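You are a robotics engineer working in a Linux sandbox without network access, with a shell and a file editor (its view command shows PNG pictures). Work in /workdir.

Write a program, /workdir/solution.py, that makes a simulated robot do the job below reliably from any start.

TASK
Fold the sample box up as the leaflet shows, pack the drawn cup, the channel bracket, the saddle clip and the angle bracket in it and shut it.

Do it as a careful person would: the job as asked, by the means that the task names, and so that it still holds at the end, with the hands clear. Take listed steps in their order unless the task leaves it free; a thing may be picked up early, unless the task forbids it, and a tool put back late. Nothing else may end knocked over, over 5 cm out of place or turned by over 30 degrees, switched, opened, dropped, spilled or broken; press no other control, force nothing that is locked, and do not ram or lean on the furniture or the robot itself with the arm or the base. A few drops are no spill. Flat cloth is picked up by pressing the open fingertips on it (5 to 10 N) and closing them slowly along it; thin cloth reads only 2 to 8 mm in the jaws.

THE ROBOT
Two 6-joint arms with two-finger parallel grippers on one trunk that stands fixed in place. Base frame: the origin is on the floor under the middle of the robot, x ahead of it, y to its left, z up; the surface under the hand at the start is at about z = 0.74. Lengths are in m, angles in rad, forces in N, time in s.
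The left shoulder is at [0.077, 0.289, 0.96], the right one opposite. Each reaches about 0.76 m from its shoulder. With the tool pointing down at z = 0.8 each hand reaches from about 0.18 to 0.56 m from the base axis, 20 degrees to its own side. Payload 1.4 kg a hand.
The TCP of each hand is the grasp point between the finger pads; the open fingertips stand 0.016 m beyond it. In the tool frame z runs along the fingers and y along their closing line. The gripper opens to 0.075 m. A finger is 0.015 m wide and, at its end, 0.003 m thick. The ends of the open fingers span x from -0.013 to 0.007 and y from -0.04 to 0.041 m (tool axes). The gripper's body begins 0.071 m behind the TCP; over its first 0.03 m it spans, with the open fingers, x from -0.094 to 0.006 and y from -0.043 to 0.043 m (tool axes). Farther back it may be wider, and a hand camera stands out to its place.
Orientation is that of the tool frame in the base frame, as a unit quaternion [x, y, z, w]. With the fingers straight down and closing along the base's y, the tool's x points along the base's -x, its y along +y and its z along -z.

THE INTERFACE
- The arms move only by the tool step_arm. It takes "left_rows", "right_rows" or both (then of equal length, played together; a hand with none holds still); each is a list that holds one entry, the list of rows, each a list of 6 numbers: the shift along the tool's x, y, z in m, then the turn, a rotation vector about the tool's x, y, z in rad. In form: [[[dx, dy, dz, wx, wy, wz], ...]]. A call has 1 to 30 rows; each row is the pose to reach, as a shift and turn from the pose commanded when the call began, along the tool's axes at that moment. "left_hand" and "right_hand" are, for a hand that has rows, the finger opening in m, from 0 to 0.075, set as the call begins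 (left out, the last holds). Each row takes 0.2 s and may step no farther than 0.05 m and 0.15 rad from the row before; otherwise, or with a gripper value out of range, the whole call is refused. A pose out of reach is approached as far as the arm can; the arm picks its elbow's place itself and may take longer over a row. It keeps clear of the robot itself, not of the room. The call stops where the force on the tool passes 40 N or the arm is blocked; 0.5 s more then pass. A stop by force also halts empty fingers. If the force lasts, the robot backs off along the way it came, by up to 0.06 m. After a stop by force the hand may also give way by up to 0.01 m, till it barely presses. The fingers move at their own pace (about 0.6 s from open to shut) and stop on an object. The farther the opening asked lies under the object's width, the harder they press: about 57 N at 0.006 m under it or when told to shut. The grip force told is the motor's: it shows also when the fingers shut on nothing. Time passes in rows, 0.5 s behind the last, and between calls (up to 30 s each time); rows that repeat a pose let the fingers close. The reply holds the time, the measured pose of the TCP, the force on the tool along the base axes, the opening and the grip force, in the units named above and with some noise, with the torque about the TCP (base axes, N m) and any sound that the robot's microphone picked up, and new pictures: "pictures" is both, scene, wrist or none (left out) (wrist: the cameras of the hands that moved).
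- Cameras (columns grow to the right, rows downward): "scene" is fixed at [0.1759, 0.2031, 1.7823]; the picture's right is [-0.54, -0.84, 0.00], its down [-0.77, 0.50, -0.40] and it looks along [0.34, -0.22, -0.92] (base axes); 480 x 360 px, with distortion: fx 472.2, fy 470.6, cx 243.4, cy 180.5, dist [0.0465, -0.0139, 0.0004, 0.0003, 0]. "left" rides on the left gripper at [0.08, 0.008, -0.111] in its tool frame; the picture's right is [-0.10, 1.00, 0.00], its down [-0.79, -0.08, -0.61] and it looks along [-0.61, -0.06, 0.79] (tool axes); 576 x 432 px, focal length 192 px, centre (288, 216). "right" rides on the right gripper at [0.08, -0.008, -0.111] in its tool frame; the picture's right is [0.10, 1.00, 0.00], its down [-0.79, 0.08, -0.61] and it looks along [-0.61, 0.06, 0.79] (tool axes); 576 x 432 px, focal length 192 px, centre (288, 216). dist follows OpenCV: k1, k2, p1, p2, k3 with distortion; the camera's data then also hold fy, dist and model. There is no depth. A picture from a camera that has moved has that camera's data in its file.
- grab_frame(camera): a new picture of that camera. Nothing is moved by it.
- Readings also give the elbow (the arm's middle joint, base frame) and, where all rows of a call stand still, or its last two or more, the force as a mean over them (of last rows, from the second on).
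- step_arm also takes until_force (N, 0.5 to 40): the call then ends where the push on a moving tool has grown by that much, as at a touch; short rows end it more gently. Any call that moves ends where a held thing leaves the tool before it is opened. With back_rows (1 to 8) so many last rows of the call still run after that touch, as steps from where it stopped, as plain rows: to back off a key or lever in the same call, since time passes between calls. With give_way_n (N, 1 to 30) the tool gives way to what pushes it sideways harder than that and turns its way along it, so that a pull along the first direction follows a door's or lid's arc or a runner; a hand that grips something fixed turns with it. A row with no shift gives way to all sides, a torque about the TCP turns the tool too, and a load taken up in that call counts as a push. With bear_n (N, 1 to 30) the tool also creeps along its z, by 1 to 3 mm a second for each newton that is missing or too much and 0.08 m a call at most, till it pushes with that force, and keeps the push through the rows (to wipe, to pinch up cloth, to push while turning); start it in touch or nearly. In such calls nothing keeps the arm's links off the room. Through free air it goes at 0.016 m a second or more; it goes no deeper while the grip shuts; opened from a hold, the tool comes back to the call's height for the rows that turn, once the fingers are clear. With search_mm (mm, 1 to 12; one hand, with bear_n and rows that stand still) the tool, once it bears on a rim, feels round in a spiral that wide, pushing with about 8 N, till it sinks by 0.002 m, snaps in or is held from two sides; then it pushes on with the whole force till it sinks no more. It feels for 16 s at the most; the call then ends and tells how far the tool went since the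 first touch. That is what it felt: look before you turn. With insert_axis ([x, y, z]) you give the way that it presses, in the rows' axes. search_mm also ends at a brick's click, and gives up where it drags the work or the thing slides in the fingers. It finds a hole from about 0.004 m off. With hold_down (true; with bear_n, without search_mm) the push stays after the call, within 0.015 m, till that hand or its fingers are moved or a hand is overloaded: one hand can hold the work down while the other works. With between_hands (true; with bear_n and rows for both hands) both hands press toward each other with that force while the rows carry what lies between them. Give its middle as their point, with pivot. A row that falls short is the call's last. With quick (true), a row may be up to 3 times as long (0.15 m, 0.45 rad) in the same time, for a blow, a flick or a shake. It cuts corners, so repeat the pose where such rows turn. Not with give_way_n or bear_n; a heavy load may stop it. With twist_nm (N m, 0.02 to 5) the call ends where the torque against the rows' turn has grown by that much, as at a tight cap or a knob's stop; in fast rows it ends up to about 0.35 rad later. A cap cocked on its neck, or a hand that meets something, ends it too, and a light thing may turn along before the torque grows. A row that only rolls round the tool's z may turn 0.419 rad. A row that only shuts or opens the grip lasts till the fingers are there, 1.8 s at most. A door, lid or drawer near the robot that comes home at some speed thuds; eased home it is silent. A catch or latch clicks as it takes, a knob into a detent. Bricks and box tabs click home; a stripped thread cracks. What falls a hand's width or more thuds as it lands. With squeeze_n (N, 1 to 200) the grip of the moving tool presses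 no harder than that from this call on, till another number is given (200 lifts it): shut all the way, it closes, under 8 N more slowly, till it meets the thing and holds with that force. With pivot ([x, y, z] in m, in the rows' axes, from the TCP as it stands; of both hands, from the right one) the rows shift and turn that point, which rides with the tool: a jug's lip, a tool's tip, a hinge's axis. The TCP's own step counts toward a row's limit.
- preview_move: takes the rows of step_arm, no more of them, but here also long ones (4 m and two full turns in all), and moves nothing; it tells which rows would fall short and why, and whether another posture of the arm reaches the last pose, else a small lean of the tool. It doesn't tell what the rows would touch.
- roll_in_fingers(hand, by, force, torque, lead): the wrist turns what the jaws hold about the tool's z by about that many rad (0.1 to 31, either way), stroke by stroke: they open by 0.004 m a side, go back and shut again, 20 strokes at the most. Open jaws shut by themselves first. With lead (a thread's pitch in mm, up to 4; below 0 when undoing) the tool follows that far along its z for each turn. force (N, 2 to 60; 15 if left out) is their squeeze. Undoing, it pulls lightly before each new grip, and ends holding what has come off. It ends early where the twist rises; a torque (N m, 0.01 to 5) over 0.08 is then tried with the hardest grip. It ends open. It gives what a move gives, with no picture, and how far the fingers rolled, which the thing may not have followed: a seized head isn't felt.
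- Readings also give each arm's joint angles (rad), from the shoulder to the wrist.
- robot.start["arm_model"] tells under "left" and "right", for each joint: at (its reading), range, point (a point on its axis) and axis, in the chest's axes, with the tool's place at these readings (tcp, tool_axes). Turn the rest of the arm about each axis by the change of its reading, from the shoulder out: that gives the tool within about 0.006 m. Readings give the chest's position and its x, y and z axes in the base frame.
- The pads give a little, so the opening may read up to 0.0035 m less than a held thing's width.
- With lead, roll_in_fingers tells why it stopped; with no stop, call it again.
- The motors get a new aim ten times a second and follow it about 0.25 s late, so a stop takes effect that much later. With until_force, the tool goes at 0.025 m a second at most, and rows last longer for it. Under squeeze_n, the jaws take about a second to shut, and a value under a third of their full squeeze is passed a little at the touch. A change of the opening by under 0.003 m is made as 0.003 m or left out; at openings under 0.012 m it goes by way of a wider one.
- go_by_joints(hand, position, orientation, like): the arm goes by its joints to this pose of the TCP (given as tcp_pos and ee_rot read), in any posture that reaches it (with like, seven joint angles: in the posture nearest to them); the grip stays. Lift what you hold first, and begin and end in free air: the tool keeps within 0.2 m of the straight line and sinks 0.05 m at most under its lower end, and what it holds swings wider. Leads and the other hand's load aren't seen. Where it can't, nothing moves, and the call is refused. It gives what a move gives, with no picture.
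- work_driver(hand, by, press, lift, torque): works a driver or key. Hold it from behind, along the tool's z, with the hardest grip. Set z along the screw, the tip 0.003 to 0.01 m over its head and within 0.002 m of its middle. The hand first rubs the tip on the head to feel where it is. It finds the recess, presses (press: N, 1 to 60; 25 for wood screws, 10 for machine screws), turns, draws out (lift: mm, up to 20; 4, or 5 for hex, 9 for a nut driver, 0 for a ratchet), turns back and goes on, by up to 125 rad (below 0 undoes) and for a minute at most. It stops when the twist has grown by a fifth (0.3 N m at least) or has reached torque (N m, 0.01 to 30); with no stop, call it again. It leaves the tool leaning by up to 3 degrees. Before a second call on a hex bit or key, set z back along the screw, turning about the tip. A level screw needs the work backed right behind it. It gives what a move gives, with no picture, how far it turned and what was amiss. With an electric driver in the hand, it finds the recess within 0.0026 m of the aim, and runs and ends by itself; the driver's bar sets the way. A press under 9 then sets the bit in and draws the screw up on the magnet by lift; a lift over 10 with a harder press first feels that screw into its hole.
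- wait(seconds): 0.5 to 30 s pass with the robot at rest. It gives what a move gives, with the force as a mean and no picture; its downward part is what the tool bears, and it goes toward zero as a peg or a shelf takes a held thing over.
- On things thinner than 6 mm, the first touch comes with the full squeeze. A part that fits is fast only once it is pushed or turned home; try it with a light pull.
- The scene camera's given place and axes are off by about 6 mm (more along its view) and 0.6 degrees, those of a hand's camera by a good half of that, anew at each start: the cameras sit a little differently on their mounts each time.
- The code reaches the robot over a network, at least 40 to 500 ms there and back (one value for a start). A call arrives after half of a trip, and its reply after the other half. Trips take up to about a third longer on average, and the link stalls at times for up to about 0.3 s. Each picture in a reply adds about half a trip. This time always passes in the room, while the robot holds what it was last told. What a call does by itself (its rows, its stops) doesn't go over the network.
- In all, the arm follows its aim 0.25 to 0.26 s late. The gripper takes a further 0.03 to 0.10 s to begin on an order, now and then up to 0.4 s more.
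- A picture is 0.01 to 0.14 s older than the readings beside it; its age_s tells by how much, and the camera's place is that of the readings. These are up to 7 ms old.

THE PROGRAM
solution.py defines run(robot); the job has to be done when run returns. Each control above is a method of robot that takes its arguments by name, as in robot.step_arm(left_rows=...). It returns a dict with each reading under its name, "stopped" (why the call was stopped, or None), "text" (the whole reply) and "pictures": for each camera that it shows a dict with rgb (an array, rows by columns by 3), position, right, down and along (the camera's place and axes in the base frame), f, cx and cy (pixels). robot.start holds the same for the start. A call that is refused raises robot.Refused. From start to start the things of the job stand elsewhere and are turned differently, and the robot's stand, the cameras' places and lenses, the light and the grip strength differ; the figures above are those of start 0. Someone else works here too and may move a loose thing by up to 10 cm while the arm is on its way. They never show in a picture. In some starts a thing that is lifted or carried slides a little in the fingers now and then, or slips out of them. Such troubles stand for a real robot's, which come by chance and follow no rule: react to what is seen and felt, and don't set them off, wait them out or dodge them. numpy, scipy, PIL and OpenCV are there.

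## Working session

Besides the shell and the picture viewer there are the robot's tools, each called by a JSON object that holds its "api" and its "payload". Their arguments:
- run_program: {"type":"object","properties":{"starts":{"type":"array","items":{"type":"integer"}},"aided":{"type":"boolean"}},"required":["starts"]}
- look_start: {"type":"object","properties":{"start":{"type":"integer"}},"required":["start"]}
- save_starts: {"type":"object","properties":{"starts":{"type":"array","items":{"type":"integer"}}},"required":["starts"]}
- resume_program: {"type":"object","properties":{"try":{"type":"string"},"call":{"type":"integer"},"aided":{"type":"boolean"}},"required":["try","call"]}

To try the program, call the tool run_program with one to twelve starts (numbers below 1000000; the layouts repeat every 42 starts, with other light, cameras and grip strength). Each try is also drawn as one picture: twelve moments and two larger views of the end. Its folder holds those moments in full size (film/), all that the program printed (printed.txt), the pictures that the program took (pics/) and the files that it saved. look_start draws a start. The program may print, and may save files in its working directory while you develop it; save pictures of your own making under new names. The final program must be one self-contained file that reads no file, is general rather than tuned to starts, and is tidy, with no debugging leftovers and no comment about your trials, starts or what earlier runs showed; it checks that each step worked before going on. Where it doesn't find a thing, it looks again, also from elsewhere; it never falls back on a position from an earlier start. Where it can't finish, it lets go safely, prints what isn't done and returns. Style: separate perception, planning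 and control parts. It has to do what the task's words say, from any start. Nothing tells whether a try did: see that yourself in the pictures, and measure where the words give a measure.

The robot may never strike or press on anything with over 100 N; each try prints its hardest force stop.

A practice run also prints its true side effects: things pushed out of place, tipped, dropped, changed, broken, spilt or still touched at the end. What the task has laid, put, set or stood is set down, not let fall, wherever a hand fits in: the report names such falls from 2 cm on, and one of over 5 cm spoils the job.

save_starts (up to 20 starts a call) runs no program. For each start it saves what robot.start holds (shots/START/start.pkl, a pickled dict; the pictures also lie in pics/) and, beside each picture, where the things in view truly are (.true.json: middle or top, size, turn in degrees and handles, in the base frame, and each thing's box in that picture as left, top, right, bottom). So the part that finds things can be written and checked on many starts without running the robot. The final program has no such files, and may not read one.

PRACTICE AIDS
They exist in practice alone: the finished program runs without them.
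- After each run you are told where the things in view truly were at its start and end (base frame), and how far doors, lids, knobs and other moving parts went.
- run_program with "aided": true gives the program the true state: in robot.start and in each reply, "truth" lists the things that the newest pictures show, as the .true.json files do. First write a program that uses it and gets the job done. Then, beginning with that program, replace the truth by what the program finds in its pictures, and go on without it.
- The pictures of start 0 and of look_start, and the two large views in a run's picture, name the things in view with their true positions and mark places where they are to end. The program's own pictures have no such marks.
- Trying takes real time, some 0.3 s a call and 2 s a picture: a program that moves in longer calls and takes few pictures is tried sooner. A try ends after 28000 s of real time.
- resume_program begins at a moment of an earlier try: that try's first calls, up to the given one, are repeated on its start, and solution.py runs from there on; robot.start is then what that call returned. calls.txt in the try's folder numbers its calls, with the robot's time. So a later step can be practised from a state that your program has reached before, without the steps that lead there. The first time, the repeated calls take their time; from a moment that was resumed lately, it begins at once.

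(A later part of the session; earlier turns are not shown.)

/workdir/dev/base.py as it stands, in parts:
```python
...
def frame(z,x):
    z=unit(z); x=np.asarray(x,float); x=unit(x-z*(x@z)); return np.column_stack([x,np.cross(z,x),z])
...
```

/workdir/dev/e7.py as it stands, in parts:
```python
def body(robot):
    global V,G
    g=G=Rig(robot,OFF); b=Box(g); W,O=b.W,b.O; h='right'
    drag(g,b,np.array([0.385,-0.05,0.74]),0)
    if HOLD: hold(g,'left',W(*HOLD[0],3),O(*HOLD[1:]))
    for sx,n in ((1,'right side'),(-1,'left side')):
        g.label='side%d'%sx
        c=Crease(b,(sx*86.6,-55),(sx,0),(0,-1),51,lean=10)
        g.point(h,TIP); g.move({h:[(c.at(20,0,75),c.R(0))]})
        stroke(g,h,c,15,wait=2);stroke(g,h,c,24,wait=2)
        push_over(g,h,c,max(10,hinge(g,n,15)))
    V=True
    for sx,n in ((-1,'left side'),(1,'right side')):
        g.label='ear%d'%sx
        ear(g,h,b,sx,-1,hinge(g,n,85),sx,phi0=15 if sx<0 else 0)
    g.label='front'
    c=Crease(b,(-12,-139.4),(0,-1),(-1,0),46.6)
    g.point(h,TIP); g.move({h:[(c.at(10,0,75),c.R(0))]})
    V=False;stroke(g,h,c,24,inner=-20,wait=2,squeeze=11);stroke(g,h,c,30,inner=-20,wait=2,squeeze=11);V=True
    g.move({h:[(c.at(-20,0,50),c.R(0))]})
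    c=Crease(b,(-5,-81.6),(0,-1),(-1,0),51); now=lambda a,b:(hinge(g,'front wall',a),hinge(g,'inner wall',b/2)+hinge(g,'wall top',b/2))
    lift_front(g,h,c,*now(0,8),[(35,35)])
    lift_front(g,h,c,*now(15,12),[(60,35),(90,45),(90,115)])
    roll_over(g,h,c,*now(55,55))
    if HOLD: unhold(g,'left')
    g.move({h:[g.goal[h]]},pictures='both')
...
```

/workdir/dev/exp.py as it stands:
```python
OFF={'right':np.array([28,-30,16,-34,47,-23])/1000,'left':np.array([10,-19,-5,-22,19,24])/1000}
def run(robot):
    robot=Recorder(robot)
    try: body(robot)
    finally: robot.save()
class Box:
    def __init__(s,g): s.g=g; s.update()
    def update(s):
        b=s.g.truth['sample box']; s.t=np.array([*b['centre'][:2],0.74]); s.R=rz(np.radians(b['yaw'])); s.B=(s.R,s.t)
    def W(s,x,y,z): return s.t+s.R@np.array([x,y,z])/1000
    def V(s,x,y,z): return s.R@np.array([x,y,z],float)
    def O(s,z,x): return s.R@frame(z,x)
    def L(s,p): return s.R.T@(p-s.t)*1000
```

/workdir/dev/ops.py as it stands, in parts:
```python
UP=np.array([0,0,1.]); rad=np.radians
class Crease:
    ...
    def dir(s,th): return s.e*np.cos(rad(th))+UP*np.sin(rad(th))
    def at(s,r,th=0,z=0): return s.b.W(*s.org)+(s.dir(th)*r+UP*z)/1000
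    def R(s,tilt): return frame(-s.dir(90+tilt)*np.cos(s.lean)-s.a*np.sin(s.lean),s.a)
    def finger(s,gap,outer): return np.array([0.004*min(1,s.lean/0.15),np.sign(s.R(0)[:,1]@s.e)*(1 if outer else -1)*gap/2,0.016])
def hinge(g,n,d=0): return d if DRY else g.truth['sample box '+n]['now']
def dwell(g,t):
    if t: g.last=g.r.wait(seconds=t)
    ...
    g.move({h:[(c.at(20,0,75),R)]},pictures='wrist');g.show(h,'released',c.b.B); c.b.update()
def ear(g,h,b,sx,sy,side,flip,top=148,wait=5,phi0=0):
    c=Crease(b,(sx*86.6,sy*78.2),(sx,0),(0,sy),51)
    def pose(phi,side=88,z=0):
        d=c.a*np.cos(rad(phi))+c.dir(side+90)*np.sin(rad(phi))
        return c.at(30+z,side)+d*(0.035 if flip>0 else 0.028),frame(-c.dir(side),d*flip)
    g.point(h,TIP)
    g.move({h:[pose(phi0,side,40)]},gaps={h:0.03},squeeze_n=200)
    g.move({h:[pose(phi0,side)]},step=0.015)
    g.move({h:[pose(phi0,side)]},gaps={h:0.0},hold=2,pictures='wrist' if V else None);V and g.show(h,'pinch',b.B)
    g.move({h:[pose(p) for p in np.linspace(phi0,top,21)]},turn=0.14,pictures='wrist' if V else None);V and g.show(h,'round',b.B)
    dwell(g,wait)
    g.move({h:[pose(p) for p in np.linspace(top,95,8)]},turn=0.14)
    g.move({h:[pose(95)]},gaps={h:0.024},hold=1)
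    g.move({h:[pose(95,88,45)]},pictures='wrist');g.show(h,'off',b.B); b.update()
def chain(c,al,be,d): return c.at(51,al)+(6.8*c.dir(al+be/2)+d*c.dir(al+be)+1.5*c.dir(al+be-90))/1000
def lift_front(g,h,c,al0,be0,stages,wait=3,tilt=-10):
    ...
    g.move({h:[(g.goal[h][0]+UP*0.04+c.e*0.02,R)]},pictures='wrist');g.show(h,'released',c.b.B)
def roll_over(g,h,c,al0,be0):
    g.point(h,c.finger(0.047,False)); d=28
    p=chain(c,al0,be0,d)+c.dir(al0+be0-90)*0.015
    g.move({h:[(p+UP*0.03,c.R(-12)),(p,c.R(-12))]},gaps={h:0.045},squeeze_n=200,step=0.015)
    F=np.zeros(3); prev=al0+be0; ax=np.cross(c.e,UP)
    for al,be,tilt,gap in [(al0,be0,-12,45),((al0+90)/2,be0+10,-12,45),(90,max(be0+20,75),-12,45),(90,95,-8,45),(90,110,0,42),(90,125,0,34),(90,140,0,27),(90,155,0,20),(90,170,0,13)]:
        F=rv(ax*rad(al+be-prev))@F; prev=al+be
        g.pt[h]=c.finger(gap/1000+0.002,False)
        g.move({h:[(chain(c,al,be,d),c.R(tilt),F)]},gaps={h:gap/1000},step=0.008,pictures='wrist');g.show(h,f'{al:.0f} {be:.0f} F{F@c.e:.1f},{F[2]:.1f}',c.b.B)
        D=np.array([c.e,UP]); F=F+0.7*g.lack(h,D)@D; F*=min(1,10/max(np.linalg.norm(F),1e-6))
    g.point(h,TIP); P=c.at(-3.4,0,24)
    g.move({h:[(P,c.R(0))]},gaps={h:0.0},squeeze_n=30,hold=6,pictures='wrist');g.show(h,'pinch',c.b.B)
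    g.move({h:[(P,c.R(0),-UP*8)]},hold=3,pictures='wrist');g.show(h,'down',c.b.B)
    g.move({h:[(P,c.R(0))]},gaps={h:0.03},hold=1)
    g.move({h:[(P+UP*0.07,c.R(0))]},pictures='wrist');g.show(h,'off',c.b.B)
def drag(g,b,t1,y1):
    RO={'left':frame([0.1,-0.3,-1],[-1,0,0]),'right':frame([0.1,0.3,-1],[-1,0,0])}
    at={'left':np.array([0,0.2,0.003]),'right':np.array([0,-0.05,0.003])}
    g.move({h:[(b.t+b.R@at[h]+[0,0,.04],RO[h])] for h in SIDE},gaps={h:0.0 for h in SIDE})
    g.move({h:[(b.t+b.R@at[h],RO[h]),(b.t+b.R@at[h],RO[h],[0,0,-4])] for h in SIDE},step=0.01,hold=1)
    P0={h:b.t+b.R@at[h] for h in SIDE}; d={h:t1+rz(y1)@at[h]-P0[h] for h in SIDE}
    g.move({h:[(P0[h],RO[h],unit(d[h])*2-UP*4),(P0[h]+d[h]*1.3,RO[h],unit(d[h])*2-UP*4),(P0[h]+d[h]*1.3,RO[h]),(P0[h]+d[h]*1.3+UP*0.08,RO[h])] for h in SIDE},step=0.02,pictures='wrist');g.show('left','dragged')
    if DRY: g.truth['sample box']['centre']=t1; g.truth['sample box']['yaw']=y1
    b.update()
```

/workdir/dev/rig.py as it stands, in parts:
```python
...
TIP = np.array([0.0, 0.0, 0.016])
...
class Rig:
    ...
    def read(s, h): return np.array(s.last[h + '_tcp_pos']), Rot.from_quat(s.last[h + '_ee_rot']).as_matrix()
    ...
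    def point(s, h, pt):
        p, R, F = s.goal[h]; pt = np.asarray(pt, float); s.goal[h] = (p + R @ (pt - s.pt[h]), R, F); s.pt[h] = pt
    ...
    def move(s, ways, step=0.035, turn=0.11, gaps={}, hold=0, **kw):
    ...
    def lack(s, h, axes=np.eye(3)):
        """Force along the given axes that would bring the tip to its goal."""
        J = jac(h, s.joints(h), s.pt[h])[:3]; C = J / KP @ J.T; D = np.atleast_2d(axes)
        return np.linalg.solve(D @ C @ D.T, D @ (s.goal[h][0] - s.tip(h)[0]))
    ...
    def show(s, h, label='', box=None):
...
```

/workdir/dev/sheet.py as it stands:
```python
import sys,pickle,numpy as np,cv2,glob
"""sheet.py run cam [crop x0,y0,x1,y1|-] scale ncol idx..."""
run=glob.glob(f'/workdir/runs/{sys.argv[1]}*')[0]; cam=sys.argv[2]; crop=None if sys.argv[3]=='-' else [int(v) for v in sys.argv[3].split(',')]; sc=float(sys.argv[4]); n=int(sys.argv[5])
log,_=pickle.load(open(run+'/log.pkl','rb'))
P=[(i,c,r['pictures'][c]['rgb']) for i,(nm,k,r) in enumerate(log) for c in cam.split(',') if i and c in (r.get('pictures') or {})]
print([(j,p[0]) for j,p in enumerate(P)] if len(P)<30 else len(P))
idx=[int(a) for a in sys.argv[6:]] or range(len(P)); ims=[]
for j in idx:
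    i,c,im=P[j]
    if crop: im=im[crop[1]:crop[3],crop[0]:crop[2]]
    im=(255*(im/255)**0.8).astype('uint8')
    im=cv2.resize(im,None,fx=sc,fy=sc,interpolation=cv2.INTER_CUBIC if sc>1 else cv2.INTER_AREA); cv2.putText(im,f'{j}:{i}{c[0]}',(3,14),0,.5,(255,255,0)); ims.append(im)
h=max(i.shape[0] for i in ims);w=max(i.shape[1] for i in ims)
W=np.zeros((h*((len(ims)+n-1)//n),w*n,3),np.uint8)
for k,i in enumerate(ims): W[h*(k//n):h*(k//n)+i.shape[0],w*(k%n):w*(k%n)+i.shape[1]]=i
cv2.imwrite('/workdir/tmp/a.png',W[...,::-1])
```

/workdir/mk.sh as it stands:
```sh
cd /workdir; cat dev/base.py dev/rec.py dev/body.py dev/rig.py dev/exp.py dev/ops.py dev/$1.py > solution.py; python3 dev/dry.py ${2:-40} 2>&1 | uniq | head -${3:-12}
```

{"api": "run_program", "payload": {"starts": [40], "aided": true}}

```text
start 40: the program ran to its end; ended at 314 s after 164 calls; force stops 0; side effects: none; picture: runs/025_start40/film.png
truly, at the start (base frame, m): sample box middle [0.407, -0.031, 0.741], turned -6.0 degrees; drawn cup middle [0.383, -0.358, 0.749], turned 87.0 degrees; sample box inside top [0.407, -0.029, 0.743], turned -6.0 degrees; channel bracket middle [0.32, -0.323, 0.749], turned 113.0 degrees; saddle clip middle [0.374, 0.359, 0.749], turned -81.0 degrees; angle bracket middle [0.492, 0.403, 0.749], turned 139.0 degrees; sample box left front ear middle [0.284, -0.126, 0.741], turned to -0.0 degrees (shut 90.0, open 0.0); sample box front wall middle [0.395, -0.137, 0.741], turned to -0.0 degrees (shut 90.0, open 0.0); sample box left side middle [0.295, -0.019, 0.741], turned to 0.0 degrees (shut 90.0, open 0.0); sample box wall top middle [0.392, -0.166, 0.741], turned to -0.0 degrees (shut 90.0, open 0.0); sample box inner wall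 middle [0.389, -0.194, 0.741], turned to -0.0 degrees (shut 90.0, open 0.0); sample box left back ear middle [0.307, 0.087, 0.741], turned to 0.0 degrees (shut 90.0, open 0.0); sample box left lid wing middle [0.328, 0.191, 0.741], turned to 0.0 degrees (shut 90.0, open 0.0); sample box right front ear middle [0.507, -0.149, 0.741], turned to -0.0 degrees (shut 90.0, open 0.0); sample box back wall middle [0.418, 0.076, 0.741], turned to -0.0 degrees (shut 90.0, open 0.0); sample box right side middle [0.518, -0.042, 0.741], turned to 0.0 degrees (shut 90.0, open 0.0)
truly, at the end (base frame, m): sample box middle [0.387, -0.049, 0.741], turned -4.0 degrees; drawn cup middle [0.383, -0.358, 0.749], turned 87.0 degrees; sample box inside top [0.387, -0.047, 0.743], turned -4.0 degrees; channel bracket middle [0.32, -0.323, 0.749], turned 113.0 degrees; saddle clip middle [0.374, 0.359, 0.749], turned -81.0 degrees; angle bracket middle [0.492, 0.403, 0.749], turned 139.0 degrees; sample box inner wall middle [0.381, -0.147, 0.806], turned to 64.2 degrees (shut 90.0, open 0.0); sample box wall top middle [0.38, -0.163, 0.785], turned to 18.2 degrees (shut 90.0, open 0.0); sample box front wall middle [0.381, -0.146, 0.762], turned to 51.6 degrees (shut 90.0, open 0.0); sample box right front ear middle [0.444, -0.133, 0.771], turned to 86.3 degrees (shut 90.0, open 0.0); sample box back wall middle [0.394, 0.058, 0.742], turned to 0.3 degrees (shut 90.0, open 0.0); sample box left back ear middle [0.294, 0.064, 0.763], turned to -3.8 degrees (shut 90.0, open 0.0); sample box left side middle [0.289, -0.043, 0.764], turned to 62.7 degrees (shut 90.0, open 0.0); sample box left front ear middle [0.279, -0.149, 0.762], turned to -7.4 degrees (shut 90.0, open 0.0); sample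 box right back ear middle [0.485, 0.052, 0.767], turned to -0.8 degrees (shut 90.0, open 0.0); sample box right side middle [0.477, -0.055, 0.767], turned to 80.8 degrees (shut 90.0, open 0.0)
truly, parts that move: sample box left front ear turns from 90 (shut) to 0 (open) degrees: -0 at the start, -17.9 to -0 on the way, -7.4 at the end; sample box front wall turns from 90 (shut) to 0 (open) degrees: -0 at the start, -0.3 to 91.7 on the way, 51.6 at the end; sample box left side turns from 90 (shut) to 0 (open) degrees: 0 at the start, 0 to 142.6 on the way, 62.7 at the end; sample box wall top turns from 90 (shut) to 0 (open) degrees: -0 at the start, -0 to 39.9 on the way, 18.2 at the end; sample box inner wall turns from 90 (shut) to 0 (open) degrees: -0 at the start, -0 to 115.3 on the way, 64.2 at the end; sample box left back ear turns from 90 (shut) to 0 (open) degrees: 0 at the start, -17.8 to 0.1 on the way, -3.8 at the end; sample box left lid wing turns from 90 (shut) to 0 (open) degrees: 0 at the start, 0 to 0.2 on the way, 0.2 at the end; sample box right front ear turns from 90 (shut) to 0 (open) degrees: -0 at the start, -3.9 to 147.5 on the way, 86.3 at the end
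6,-167,39 err -1,4,-2 gap 60.1 2 fw=9 iw=17 lfe=-6 wt=22 
26 29 t0.5 n4.5 r t254 tip -6,-159,50 err -1,0,-8 gap 59.8 1 fw=15 iw=19 lfe=-8 wt=25 
35 35 t2.2 n1.4 r t256 tip -6,-144,67 err -1,-0,-4 gap 59.8 1 fw=29 lfe=-9 
35 35 t2.6 n-0.3 r t257 tip -6,-143,71 err -1,-0,-1 gap 59.8 0 fw=32 iw=17 wt=22 
released r t263 tip -4,-201,66 err 1,-0,0 gap 59.8 0 fw=14 iw=8 wt=10 
14 18 t0.0 n4.5 r t267 tip -4,-167,27 err 1,8,-0 gap 59.8 1 fw=16 iw=10 wt=14 
26 22 t1.2 n4.5 r t269 tip -5,-154,43 err 0,8,-5 gap 59.8 0 fw=26 iw=12 wt=16 
37 27 t1.8 n1.2 r t270 tip -5,-141,63 err 0,5,-2 gap 59.8 1 fw=37 
49 31 t1.5 n-0.1 r t272 tip -5,-125,77 err 0,1,-1 gap 59.8 1 fw=48 
60 35 t1.4 n-0.5 r t273 tip -5,-110,84 err -0,-3,-1 gap 59.8 0 fw=58 wt=18 
70 38 t1.7 n-0.8 r t275 tip -5,-92,88 err 0,-2,1 gap 59.8 1 fw=70 
80 42 t2.2 n-0.5 r t276 tip -5,-75,88 err 0,-1,1 gap 59.8 1 fw=80 iw=15 wt=20 
90 45 t2.6 n-0.3 r t277 tip -5,-59,83 err -0,-2,0 gap 59.8 1 fw=86 iw=19 rfe=89 wt=26 
90 59 t3.1 n-0.3 r t278 tip -5,-52,80 err 0,-1,3 gap 59.8 0 fw=90 ls=63 rfe=93 wt=29 
90 73 t4.3 n0.0 r t279 tip -5,-45,71 err 0,2,3 gap 59.8 0 fw=92 iw=22 rfe=98 wt=40 (0.387, -0.049, 0.741, -4.0, 0)
90 87 t5.1 n0.3 r t280 tip -5,-44,64 err 0,0,4 gap 59.8 0 iw=36 wt=38 
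90 101 t6.3 n0.2 r t282 tip -4,-45,52 err 1,-1,0 gap 59.4 0 iw=62 rfe=95 wt=36 
90 115 t6.5 n-0.0 r t283 tip -4,-50,45 err 1,-4,1 gap 59.4 0 fw=90 iw=83 rfe=92 wt=31 
90 115 t6.7 n-0.8 r t284 tip -4,-51,42 err 1,-5,-1 gap 59.4 0 iw=88 rs=82 
released r t292 tip -7,-153,115 err -2,-2,1 gap 59.8 0 fw=52 iw=51 lfe=-8 rfe=86 rs=81 wt=18 
52 69 F0.0,0.0 r t294 tip -8,-102,71 err -3,-2,-2 gap 44.6 0  
71 79 F-0.3,0.4 r t295 tip -5,-75,72 err 0,-2,0 gap 44.6 0 fw=70 iw=56 wt=20 
90 89 F-0.7,-0.4 r t297 tip -5,-51,61 err 0,-2,1 gap 44.6 0 fw=80 iw=70 wt=26 
90 95 F-1.0,-1.1 r t298 tip -5,-48,57 err -0,0,1 gap 44.6 0 iw=73 rfe=88 
90 110 F-0.7,-1.6 r t299 tip -5,-47,54 err 0,2,6 gap 41.8 0 fw=83 iw=75 rfe=91 wt=28 
90 125 F0.1,-3.3 r t300 tip -5,-53,50 err 0,-1,9 gap 33.8 1 fw=85 iw=83 rfe=89 wt=26 
90 140 F1.0,-6.3 r t301 tip -4,-60,49 err 1,-4,15 gap 27.4 3 iw=86 
90 155 F2.3,-9.7 r t302 tip -3,-66,48 err 2,-5,19 gap 21.2 4 fw=87 iw=90 rs=82 
90 170 F3.0,-9.5 r t303 tip -4,-72,48 err 1,-4,22 gap 15.1 11 iw=99 ls=60 wt=27 
pinch r t306 tip -4,-78,50 err 1,0,24 gap 11.2 26 fw=89 iw=111 rs=84 wt=23 
down r t308 tip -4,-79,49 err 1,-1,23 gap 10.1 26 iw=115 
off r t310 tip -6,-80,94 err -1,-2,-1 gap 29.9 0 fw=53 iw=64 ls=63 rfe=86 rs=81 wt=18
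```

```bash
cd /workdir && head -70 runs/025_start40/printed.txt; python3 dev/sheet.py 025 right - 0.55 5 | tail -1
```

```text
dragged l t7 tip 373,147,822 err 1,2,-1 gap 0.0 44  (0.387, -0.046, 0.742, -3.0, 0)
open r t34 tip 69,-61,6 err -2,-6,-4 gap 73.8 0 rs=5 (0.387, -0.046, 0.741, -3.0, 0)
open r t55 tip 70,-60,7 err -1,-5,-2 gap 73.4 0 rs=14 (0.387, -0.047, 0.741, -3.0, 0)
top t6.2 n-0.5 r t81 tip 52,-59,27 err 0,-4,3 gap 69.8 2 rbe=-4 rfe=-4 rs=136 (0.387, -0.047, 0.741, -4.0, 0)
released r t85 tip 105,-55,75 err -2,0,-2 gap 69.5 0 rbe=-1 rfe=-1 rs=81 
open r t107 tip -74,-55,10 err -3,0,1 gap 73.8 0 ls=6 (0.386, -0.047, 0.741, -4.0, 0)
open r t127 tip -79,-56,11 err -8,-1,2 gap 73.4 0 ls=11 (0.386, -0.048, 0.741, -4.0, 0)
top t8.5 n0.5 r t154 tip -54,-50,25 err -2,5,2 gap 69.8 3 lbe=-18 lfe=-18 ls=143 (0.387, -0.048, 0.741, -3.0, 0)
released r t158 tip -105,-52,77 err 2,3,0 gap 69.5 0 lbe=-6 lfe=-6 ls=84 
pinch r t166 tip -90,-109,28 err -8,-3,-4 gap 0.0 45 lbe=-4 lfe=-4 ls=65 
round r t171 tip -71,-54,30 err 2,0,-2 gap 0.0 44  
off r t182 tip -59,-75,79 err 3,1,1 gap 24.1 0  
pinch r t188 tip 90,-113,31 err -1,-0,-0 gap 2.2 58  
round r t193 tip 67,-49,31 err -2,-1,-1 gap 2.2 58 rfe=148 rs=88 
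off r t203 tip 55,-74,76 err 1,1,-2 gap 24.1 0 rfe=86 rs=81 
open r t225 tip -11,-125,10 err 1,-5,0 gap 73.8 0 rfe=94 wt=4 
open r t244 tip -13,-126,12 err -1,-6,3 gap 73.8 0 iw=5 rfe=108 wt=6 (0.387, -0.049, 0.741, -3.0, 0)
-0 11 t0.0 n4.5 r t250 tip -6,-182,1 err -1,2,-0 gap 60.1 3 rfe=86 
9 17 t1.2 n4.5 r t251 tip -6,-176,23 err -1,4,1 gap 60.1 1 fw=4 iw=12 wt=16 
18 23 t0.5 n4.5 r t253 tip -6,-167,39 err -1,4,-2 gap 60.1 2 fw=9 iw=17 lfe=-6 wt=22 
26 29 t0.5 n4.5 r t254 tip -6,-159,50 err -1,0,-8 gap 59.8 1 fw=15 iw=19 lfe=-8 wt=25 
35 35 t2.2 n1.4 r t256 tip -6,-144,67 err -1,-0,-4 gap 59.8 1 fw=29 lfe=-9 
35 35 t2.6 n-0.3 r t257 tip -6,-143,71 err -1,-0,-1 gap 59.8 0 fw=32 iw=17 wt=22 
released r t263 tip -4,-201,66 err 1,-0,0 gap 59.8 0 fw=14 iw=8 wt=10 
14 18 t0.0 n4.5 r t267 tip -4,-167,27 err 1,8,-0 gap 59.8 1 fw=16 iw=10 wt=14 
26 22 t1.2 n4.5 r t269 tip -5,-154,43 err 0,8,-5 gap 59.8 0 fw=26 iw=12 wt=16 
37 27 t1.8 n1.2 r t270 tip -5,-141,63 err 0,5,-2 gap 59.8 1 fw=37 
49 31 t1.5 n-0.1 r t272 tip -5,-125,77 err 0,1,-1 gap 59.8 1 fw=48 
60 35 t1.4 n-0.5 r t273 tip -5,-110,84 err -0,-3,-1 gap 59.8 0 fw=58 wt=18 
70 38 t1.7 n-0.8 r t275 tip -5,-92,88 err 0,-2,1 gap 59.8 1 fw=70 
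80 42 t2.2 n-0.5 r t276 tip -5,-75,88 err 0,-1,1 gap 59.8 1 fw=80 iw=15 wt=20 
90 45 t2.6 n-0.3 r t277 tip -5,-59,83 err -0,-2,0 gap 59.8 1 fw=86 iw=19 rfe=89 wt=26 
90 59 t3.1 n-0.3 r t278 tip -5,-52,80 err 0,-1,3 gap 59.8 0 fw=90 ls=63 rfe=93 wt=29 
90 73 t4.3 n0.0 r t279 tip -5,-45,71 err 0,2,3 gap 59.8 0 fw=92 iw=22 rfe=98 wt=40 (0.387, -0.049, 0.741, -4.0, 0)
90 87 t5.1 n0.3 r t280 tip -5,-44,64 err 0,0,4 gap 59.8 0 iw=36 wt=38 
90 101 t6.3 n0.2 r t282 tip -4,-45,52 err 1,-1,0 gap 59.4 0 iw=62 rfe=95 wt=36 
90 115 t6.5 n-0.0 r t283 tip -4,-50,45 err 1,-4,1 gap 59.4 0 fw=90 iw=83 rfe=92 wt=31 
90 115 t6.7 n-0.8 r t284 tip -4,-51,42 err 1,-5,-1 gap 59.4 0 iw=88 rs=82 
released r t292 tip -7,-153,115 err -2,-2,1 gap 59.8 0 fw=52 iw=51 lfe=-8 rfe=86 rs=81 wt=18 
52 69 F0.0,0.0 r t294 tip -8,-102,71 err -3,-2,-2 gap 44.6 0  
71 79 F-0.3,0.4 r t295 tip -5,-75,72 err 0,-2,0 gap 44.6 0 fw=70 iw=56 wt=20 
90 89 F-0.7,-0.4 r t297 tip -5,-51,61 err 0,-2,1 gap 44.6 0 fw=80 iw=70 wt=26 
90 95 F-1.0,-1.1 r t298 tip -5,-48,57 err -0,0,1 gap 44.6 0 iw=73 rfe=88 
90 110 F-0.7,-1.6 r t299 tip -5,-47,54 err 0,2,6 gap 41.8 0 fw=83 iw=75 rfe=91 wt=28 
90 125 F0.1,-3.3 r t300 tip -5,-53,50 err 0,-1,9 gap 33.8 1 fw=85 iw=83 rfe=89 wt=26 
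90 140 F1.0,-6.3 r t301 tip -4,-60,49 err 1,-4,15 gap 27.4 3 iw=86 
90 155 F2.3,-9.7 r t302 tip -3,-66,48 err 2,-5,19 gap 21.2 4 fw=87 iw=90 rs=82 
90 170 F3.0,-9.5 r t303 tip -4,-72,48 err 1,-4,22 gap 15.1 11 iw=99 ls=60 wt=27 
pinch r t306 tip -4,-78,50 err 1,0,24 gap 11.2 26 fw=89 iw=111 rs=84 wt=23 
down r t308 tip -4,-79,49 err 1,-1,23 gap 10.1 26 iw=115 
off r t310 tip -6,-80,94 err -1,-2,-1 gap 29.9 0 fw=53 iw=64 ls=63 rfe=86 rs=81 wt=18 
52
```

View /workdir/runs/025_start40/film.png

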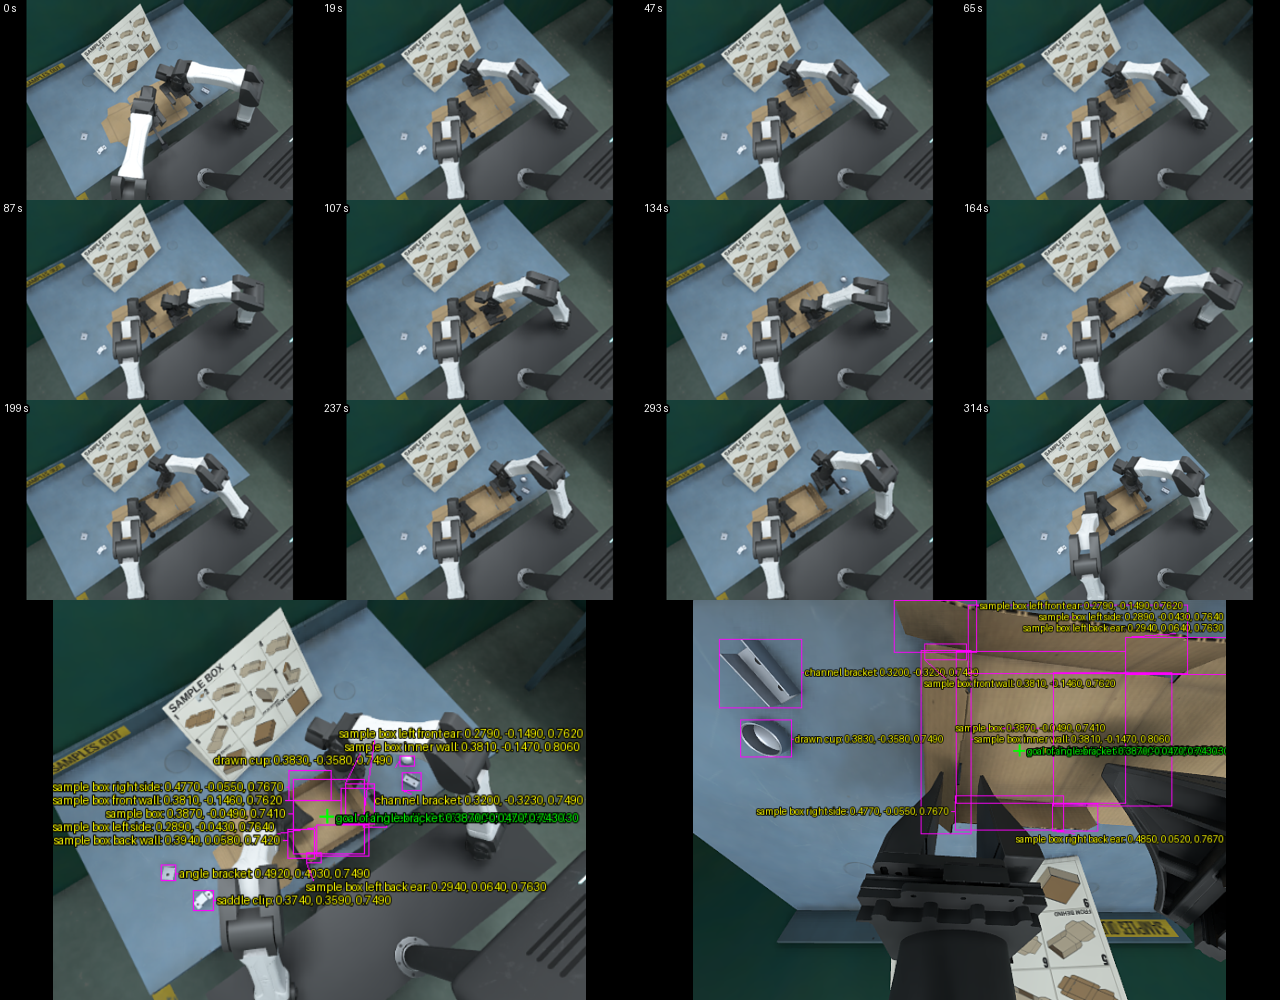

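```bash
cd /workdir && python3 dev/sheet.py 025 right - 0.75 3 8 9 10 11 12 13 14 15 16 && cp tmp/a.png tmp/b.png && python3 dev/sheet.py 025 right - 0.75 3 34 37 38 39 42 45 47 49 50
```

```text
52
52
```

View /workdir/tmp/b.png

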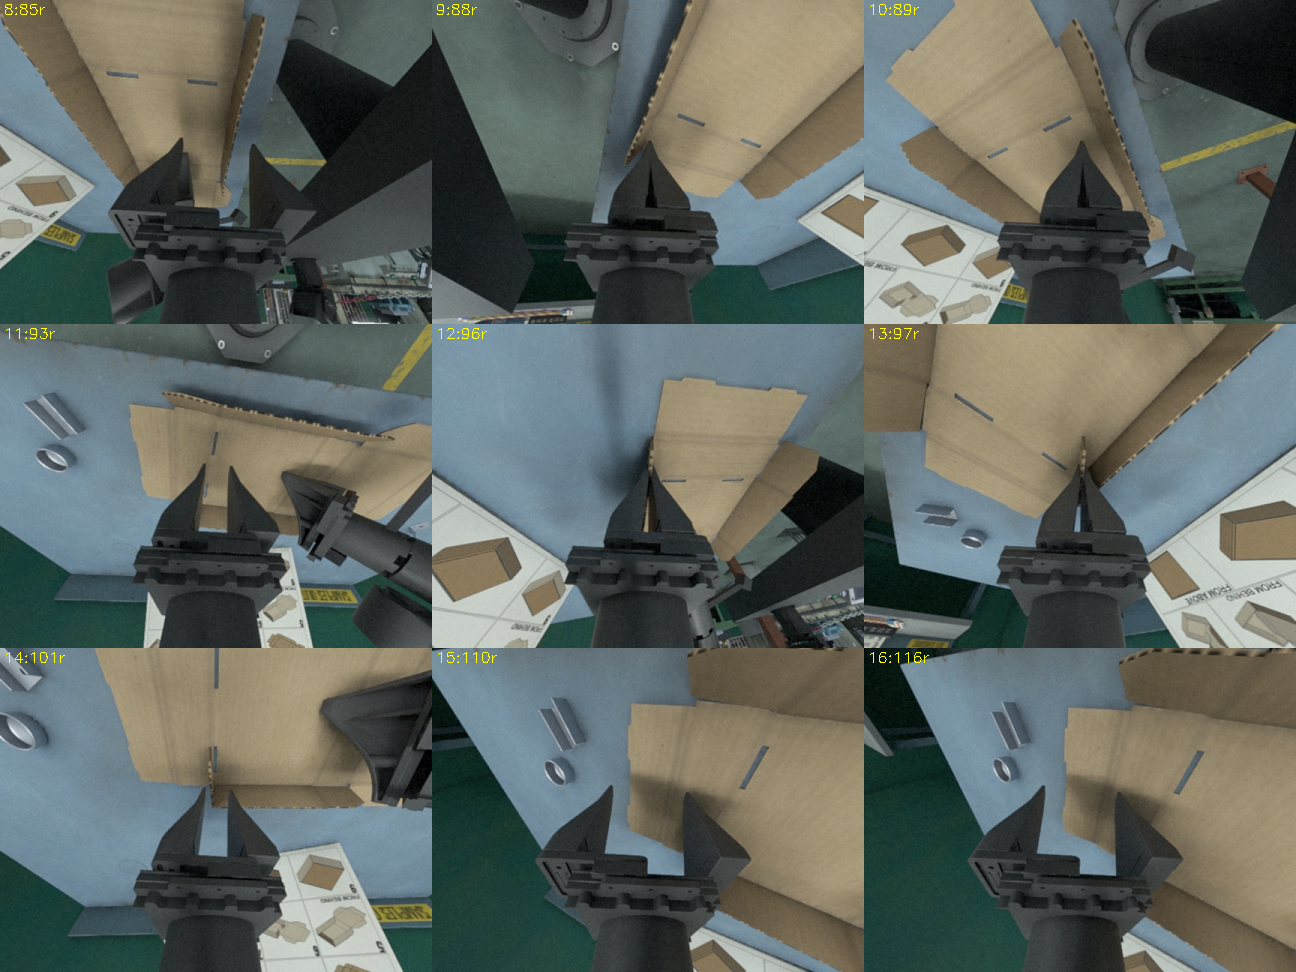

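View /workdir/tmp/a.png

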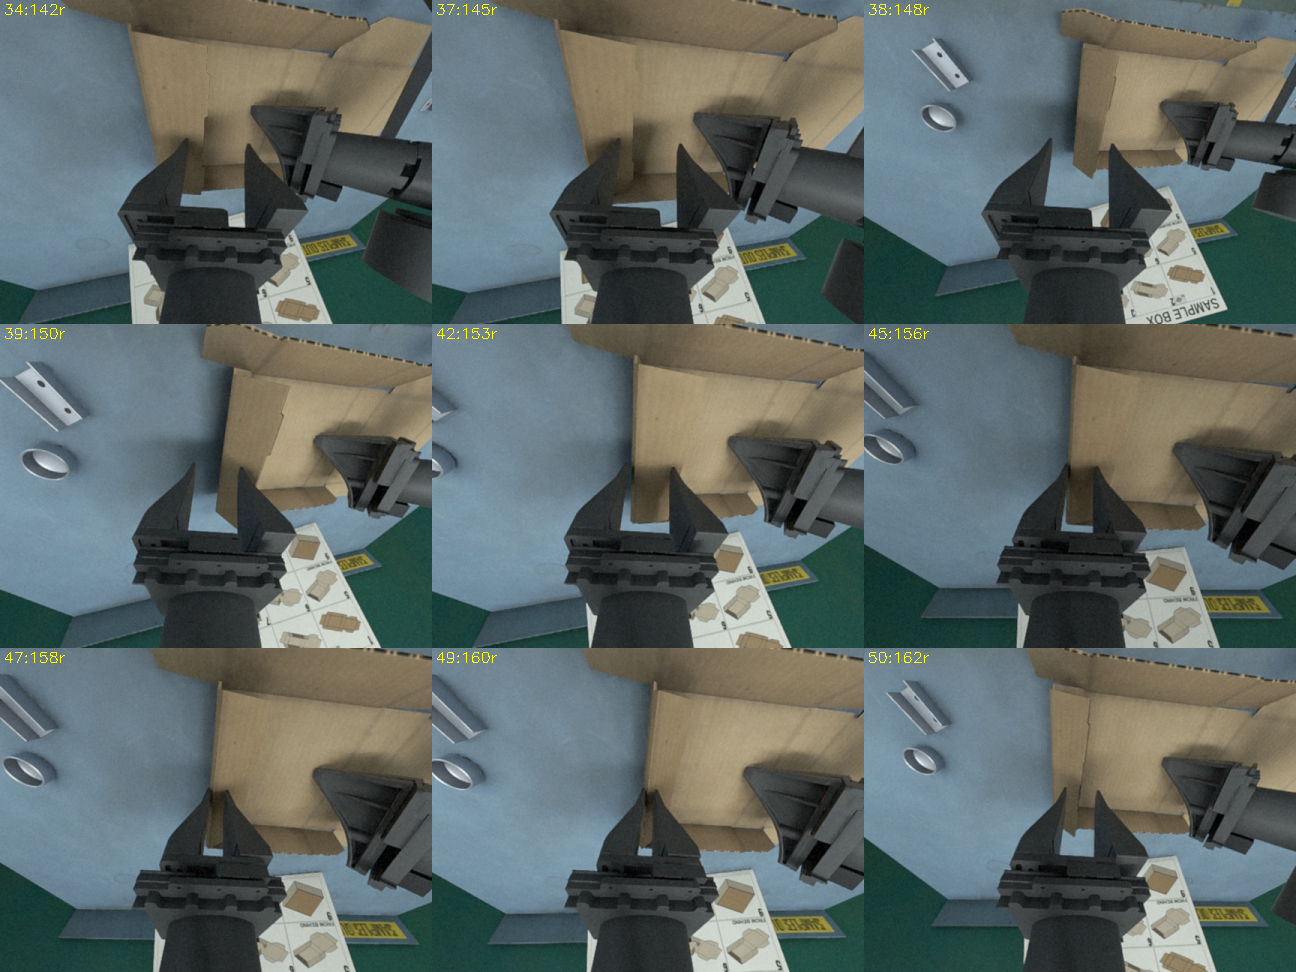

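```bash
cd /workdir && python3 - <<'E'
import re
s=open('dev/ops.py').read()
a=s.index('def ear('); b=s.index('def chain(')
s=s[:a]+'''def ear(g,h,b,sx,sy,side,flip,top=150,wait=5,phi0=0,now=0):
    c=Crease(b,(sx*86.6,sy*78.2),(sx,0),(0,sy),51)
    def pose(phi,side=88,z=0,turn=None):
        d=lambda phi: c.a*np.cos(rad(phi))+c.dir(side+90)*np.sin(rad(phi))
        return c.at(30+z,side)+d(phi)*(0.035 if flip>0 else 0.028),frame(-c.dir(side),d(phi if turn is None else turn)*flip)
    g.point(h,TIP)
    g.move({h:[pose(now,side,40,phi0)]},gaps={h:0.04},squeeze_n=200)
    g.move({h:[pose(now,side,0,phi0)]},step=0.015)
    g.move({h:[pose(phi0,side)]},gaps={h:0.0},hold=3,pictures='wrist' if V else None);V and g.show(h,'pinch',b.B)
    g.move({h:[pose(p) for p in np.linspace(phi0,top,21)]},turn=0.14,pictures='wrist' if V else None);V and g.show(h,'round',b.B)
    dwell(g,wait)
    g.move({h:[pose(p) for p in np.linspace(top,95,8)]},turn=0.14)
    g.move({h:[pose(95)]},gaps={h:0.024},hold=1)
    g.move({h:[pose(95,88,45)]},pictures='wrist');g.show(h,'off',b.B); b.update()
'''+s[b:]
a=s.index('def roll_over('); b=s.index('def drag(')
s=s[:a]+'''def roll_over(g,h,c,al0,be0):
    gap=0.036; g.point(h,c.finger(gap,False)); d=24
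    p=chain(c,al0,be0,d)+c.dir(al0+be0-90)*0.015
    g.move({h:[(p+UP*0.03,c.R(-12)),(p,c.R(-12))]},gaps={h:gap},squeeze_n=200,step=0.015)
    g.move({h:[(chain(c,al,be,d),c.R(-12)) for al,be in [(al0,be0),((al0+90)/2,be0+10),(90,max(be0+20,75))]]},step=0.008,pictures='wrist');g.show(h,'up',c.b.B)
    g.point(h,c.finger(gap,True)); F=2
    for z in (56,48,40,32,24,24):
        g.move({h:[(c.at(1.5,0,z),c.R(0),-UP*F-c.e*1.0)]},step=0.005,pictures='wrist');g.show(h,f'z{z} F{F:.1f}',c.b.B)
        F=np.clip(F+0.8*g.lack(h,-UP)[0],0,22)
    for gap in (0.026,0.016):
        g.pt[h]=c.finger(gap,True)
        g.move({h:[(c.at(1.5,0,20),c.R(0),-UP*F-c.e*1.0)]},gaps={h:gap},step=0.005,hold=2,pictures='wrist');g.show(h,f'gap F{F:.1f}',c.b.B)
        F=np.clip(F+0.8*g.lack(h,-UP)[0],0,22)
    g.point(h,TIP); P=c.at(-3.4,0,18)
    g.move({h:[(P,c.R(0),-UP*F)]},gaps={h:0.0},hold=6,pictures='wrist');g.show(h,'pinch',c.b.B)
    g.move({h:[(P,c.R(0),-UP*15)]},hold=3,pictures='wrist');g.show(h,'down',c.b.B)
    g.move({h:[(P,c.R(0))]},gaps={h:0.03},hold=1)
    g.move({h:[(P+UP*0.07,c.R(0))]},pictures='wrist');g.show(h,'off',c.b.B)
'''+s[b:]
open('dev/ops.py','w').write(s)
s=open('dev/e7.py').read()
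s=s.replace("phi0=15 if sx<0 else 0)","phi0=12 if sx<0 else 0,now=hinge(g,n.replace('side','front ear')))").replace("squeeze=11);V=True","squeeze=11)").replace("    V=True\n","")
open('dev/e7.py','w').write(s)
E
sh mk.sh e7
```

```text
dragged open open top t1.2 n1.2 released open open top t0.0 n-0.4 released off off open open released released up z56 F2.0 z48 F0.0 z40 F0.0 z32 F0.0 z24 F0.0 z24 F0.0 gap F0.0 gap F0.0 pinch down off 
```

{"api": "run_program", "payload": {"starts": [40], "aided": true}}

```text
start 40: the program ran to its end; ended at 321 s after 171 calls; force stops 0; side effects: none; picture: runs/026_start40/film.png
truly, at the start (base frame, m): sample box middle [0.407, -0.031, 0.741], turned -6.0 degrees; drawn cup middle [0.383, -0.358, 0.749], turned 87.0 degrees; sample box inside top [0.407, -0.029, 0.743], turned -6.0 degrees; channel bracket middle [0.32, -0.323, 0.749], turned 113.0 degrees; saddle clip middle [0.374, 0.359, 0.749], turned -81.0 degrees; angle bracket middle [0.492, 0.403, 0.749], turned 139.0 degrees; sample box left front ear middle [0.284, -0.126, 0.741], turned to -0.0 degrees (shut 90.0, open 0.0); sample box front wall middle [0.395, -0.137, 0.741], turned to -0.0 degrees (shut 90.0, open 0.0); sample box left side middle [0.295, -0.019, 0.741], turned to 0.0 degrees (shut 90.0, open 0.0); sample box wall top middle [0.392, -0.166, 0.741], turned to -0.0 degrees (shut 90.0, open 0.0); sample box inner wall middle [0.389, -0.194, 0.741], turned to -0.0 degrees (shut 90.0, open 0.0); sample box left back ear middle [0.307, 0.087, 0.741], turned to 0.0 degrees (shut 90.0, open 0.0); sample box left lid wing middle [0.328, 0.191, 0.741], turned to 0.0 degrees (shut 90.0, open 0.0); sample box right front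 ear middle [0.507, -0.149, 0.741], turned to -0.0 degrees (shut 90.0, open 0.0); sample box back wall middle [0.418, 0.076, 0.741], turned to -0.0 degrees (shut 90.0, open 0.0); sample box right side middle [0.518, -0.042, 0.741], turned to 0.0 degrees (shut 90.0, open 0.0)
truly, at the end (base frame, m): sample box middle [0.389, -0.047, 0.741], turned -4.0 degrees; drawn cup middle [0.383, -0.358, 0.749], turned 87.0 degrees; sample box inside top [0.389, -0.045, 0.743], turned -4.0 degrees; channel bracket middle [0.32, -0.323, 0.749], turned 113.0 degrees; saddle clip middle [0.374, 0.359, 0.749], turned -81.0 degrees; angle bracket middle [0.492, 0.403, 0.749], turned 139.0 degrees; sample box inner wall middle [0.383, -0.139, 0.8], turned to 69.9 degrees (shut 90.0, open 0.0); sample box wall top middle [0.382, -0.16, 0.785], turned to 29.7 degrees (shut 90.0, open 0.0); sample box front wall middle [0.383, -0.144, 0.762], turned to 51.9 degrees (shut 90.0, open 0.0); sample box left front ear middle [0.324, -0.123, 0.77], turned to 87.1 degrees (shut 90.0, open 0.0); sample box right front ear middle [0.446, -0.13, 0.771], turned to 87.8 degrees (shut 90.0, open 0.0); sample box back wall middle [0.396, 0.06, 0.742], turned to 0.3 degrees (shut 90.0, open 0.0); sample box left back ear middle [0.306, 0.065, 0.767], turned to -0.9 degrees (shut 90.0, open 0.0); sample box left side middle [0.3, -0.041, 0.767], turned to 82.8 degrees (shut 90.0, open 0.0); sample box right back ear middle [0.487, 0.054, 0.767], turned to -0.9 degrees (shut 90.0, open 0.0); sample box right side middle [0.48, -0.052, 0.767], turned to 80.7 degrees (shut 90.0, open 0.0)
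truly, parts that move: sample box left front ear turns from 90 (shut) to 0 (open) degrees: -0 at the start, -10.3 to 148.9 on the way, 87.1 at the end; sample box front wall turns from 90 (shut) to 0 (open) degrees: -0 at the start, -0.3 to 91.8 on the way, 51.9 at the end; sample box left side turns from 90 (shut) to 0 (open) degrees: 0 at the start, 0 to 139.6 on the way, 82.8 at the end; sample box wall top turns from 90 (shut) to 0 (open) degrees: -0 at the start, -0 to 57.6 on the way, 29.7 at the end; sample box inner wall turns from 90 (shut) to 0 (open) degrees: -0 at the start, -0 to 122.1 on the way, 69.9 at the end; sample box left back ear turns from 90 (shut) to 0 (open) degrees: 0 at the start, -10.2 to 0.2 on the way, -0.9 at the end; sample box left lid wing turns from 90 (shut) to 0 (open) degrees: 0 at the start, 0 to 0.1 on the way, 0.1 at the end; sample box right front ear turns from 90 (shut) to 0 (open) degrees: -0 at the start, -3.3 to 150.2 on the way, 87.8 at the end
dragged l t7 tip 374,146,822 err 2,2,-1 gap 0.0 44  (0.389, -0.045, 0.742, -3.0, 0)
open r t37 tip 69,-60,6 err -2,-5,-4 gap 74.2 0 rs=5 (0.389, -0.045, 0.741, -3.0, 0)
open r t58 tip 68,-61,6 err -2,-6,-3 gap 73.8 0 rs=12 
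top t5.8 n-0.0 r t85 tip 52,-60,26 err 1,-5,3 gap 70.2 1 rbe=-3 rfe=-3 rs=136 (0.388, -0.046, 0.741, -4.0, 0)
released r t88 tip 107,-56,74 err 1,-1,-3 gap 69.8 0 rbe=-1 rfe=-1 rs=80 
open r t109 tip -74,-54,8 err -4,1,-1 gap 73.4 0 ls=3 
open r t131 tip -79,-56,9 err -8,-1,-0 gap 74.5 0 ls=10 (0.387, -0.046, 0.741, -4.0, 0)
top t7.6 n-1.1 r t156 tip -56,-55,25 err -5,-0,2 gap 70.9 3 lbe=-10 lfe=-10 ls=140 (0.389, -0.046, 0.741, -4.0, 0)
released r t160 tip -107,-55,77 err -0,-0,0 gap 70.6 0 lbe=-1 lfe=-1 ls=83 
off r t183 tip -61,-77,78 err 1,-2,0 gap 24.1 0 lfe=87 
off r t205 tip 54,-75,76 err -1,1,-2 gap 24.1 0 rfe=88 (0.389, -0.047, 0.741, -4.0, 0)
open r t227 tip -12,-126,10 err -0,-7,1 gap 74.2 0 rfe=94 wt=4 
open r t249 tip -14,-129,11 err -2,-10,2 gap 73.1 0 iw=6 rfe=112 wt=5 
released r t269 tip -4,-200,67 err 1,0,0 gap 60.5 0 fw=16 iw=8 rfe=88 wt=9 
released r t296 tip -6,-152,114 err -1,-1,0 gap 60.5 0 fw=52 iw=50 wt=18 
up r t300 tip -6,-57,61 err -1,-4,1 gap 36.4 0 fw=89 iw=61 lfe=89 rfe=90 wt=23 
z56 F2.0 r t301 tip -5,-82,56 err -0,1,-1 gap 36.4 0 fw=91 iw=66 lfe=92 rfe=93 wt=25 
z48 F1.6 r t302 tip -5,-82,51 err -0,1,2 gap 36.4 0 iw=73 wt=28 
z40 F2.2 r t303 tip -5,-82,50 err -0,1,9 gap 36.4 0  
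z32 F5.4 r t304 tip -5,-82,49 err 0,1,16 gap 36.4 0 iw=75 
z24 F11.4 r t305 tip -5,-83,41 err 0,0,15 gap 36.4 0 iw=92 lfe=94 wt=23 
z24 F17.1 r t306 tip -5,-83,33 err 0,0,8 gap 36.7 3 iw=99 lfe=92 rs=82 wt=25 
gap F20.2 r t308 tip -5,-83,28 err 0,-0,7 gap 27.0 14 iw=110 lfe=90 ls=85 rfe=90 rs=84 wt=31 
gap F22.0 r t310 tip -4,-82,26 err 1,1,5 gap 19.1 35 iw=115 rs=86 wt=40 
pinch r t312 tip -3,-81,23 err 2,-3,4 gap 7.9 58 iw=122 ls=88 rs=88 wt=57 
down r t314 tip -3,-81,24 err 2,-2,4 gap 7.9 57  
off r t316 tip -6,-79,91 err -1,-1,1 gap 29.9 0 fw=52 iw=70 lfe=87 ls=83 rfe=88 rs=81 wt=30
```

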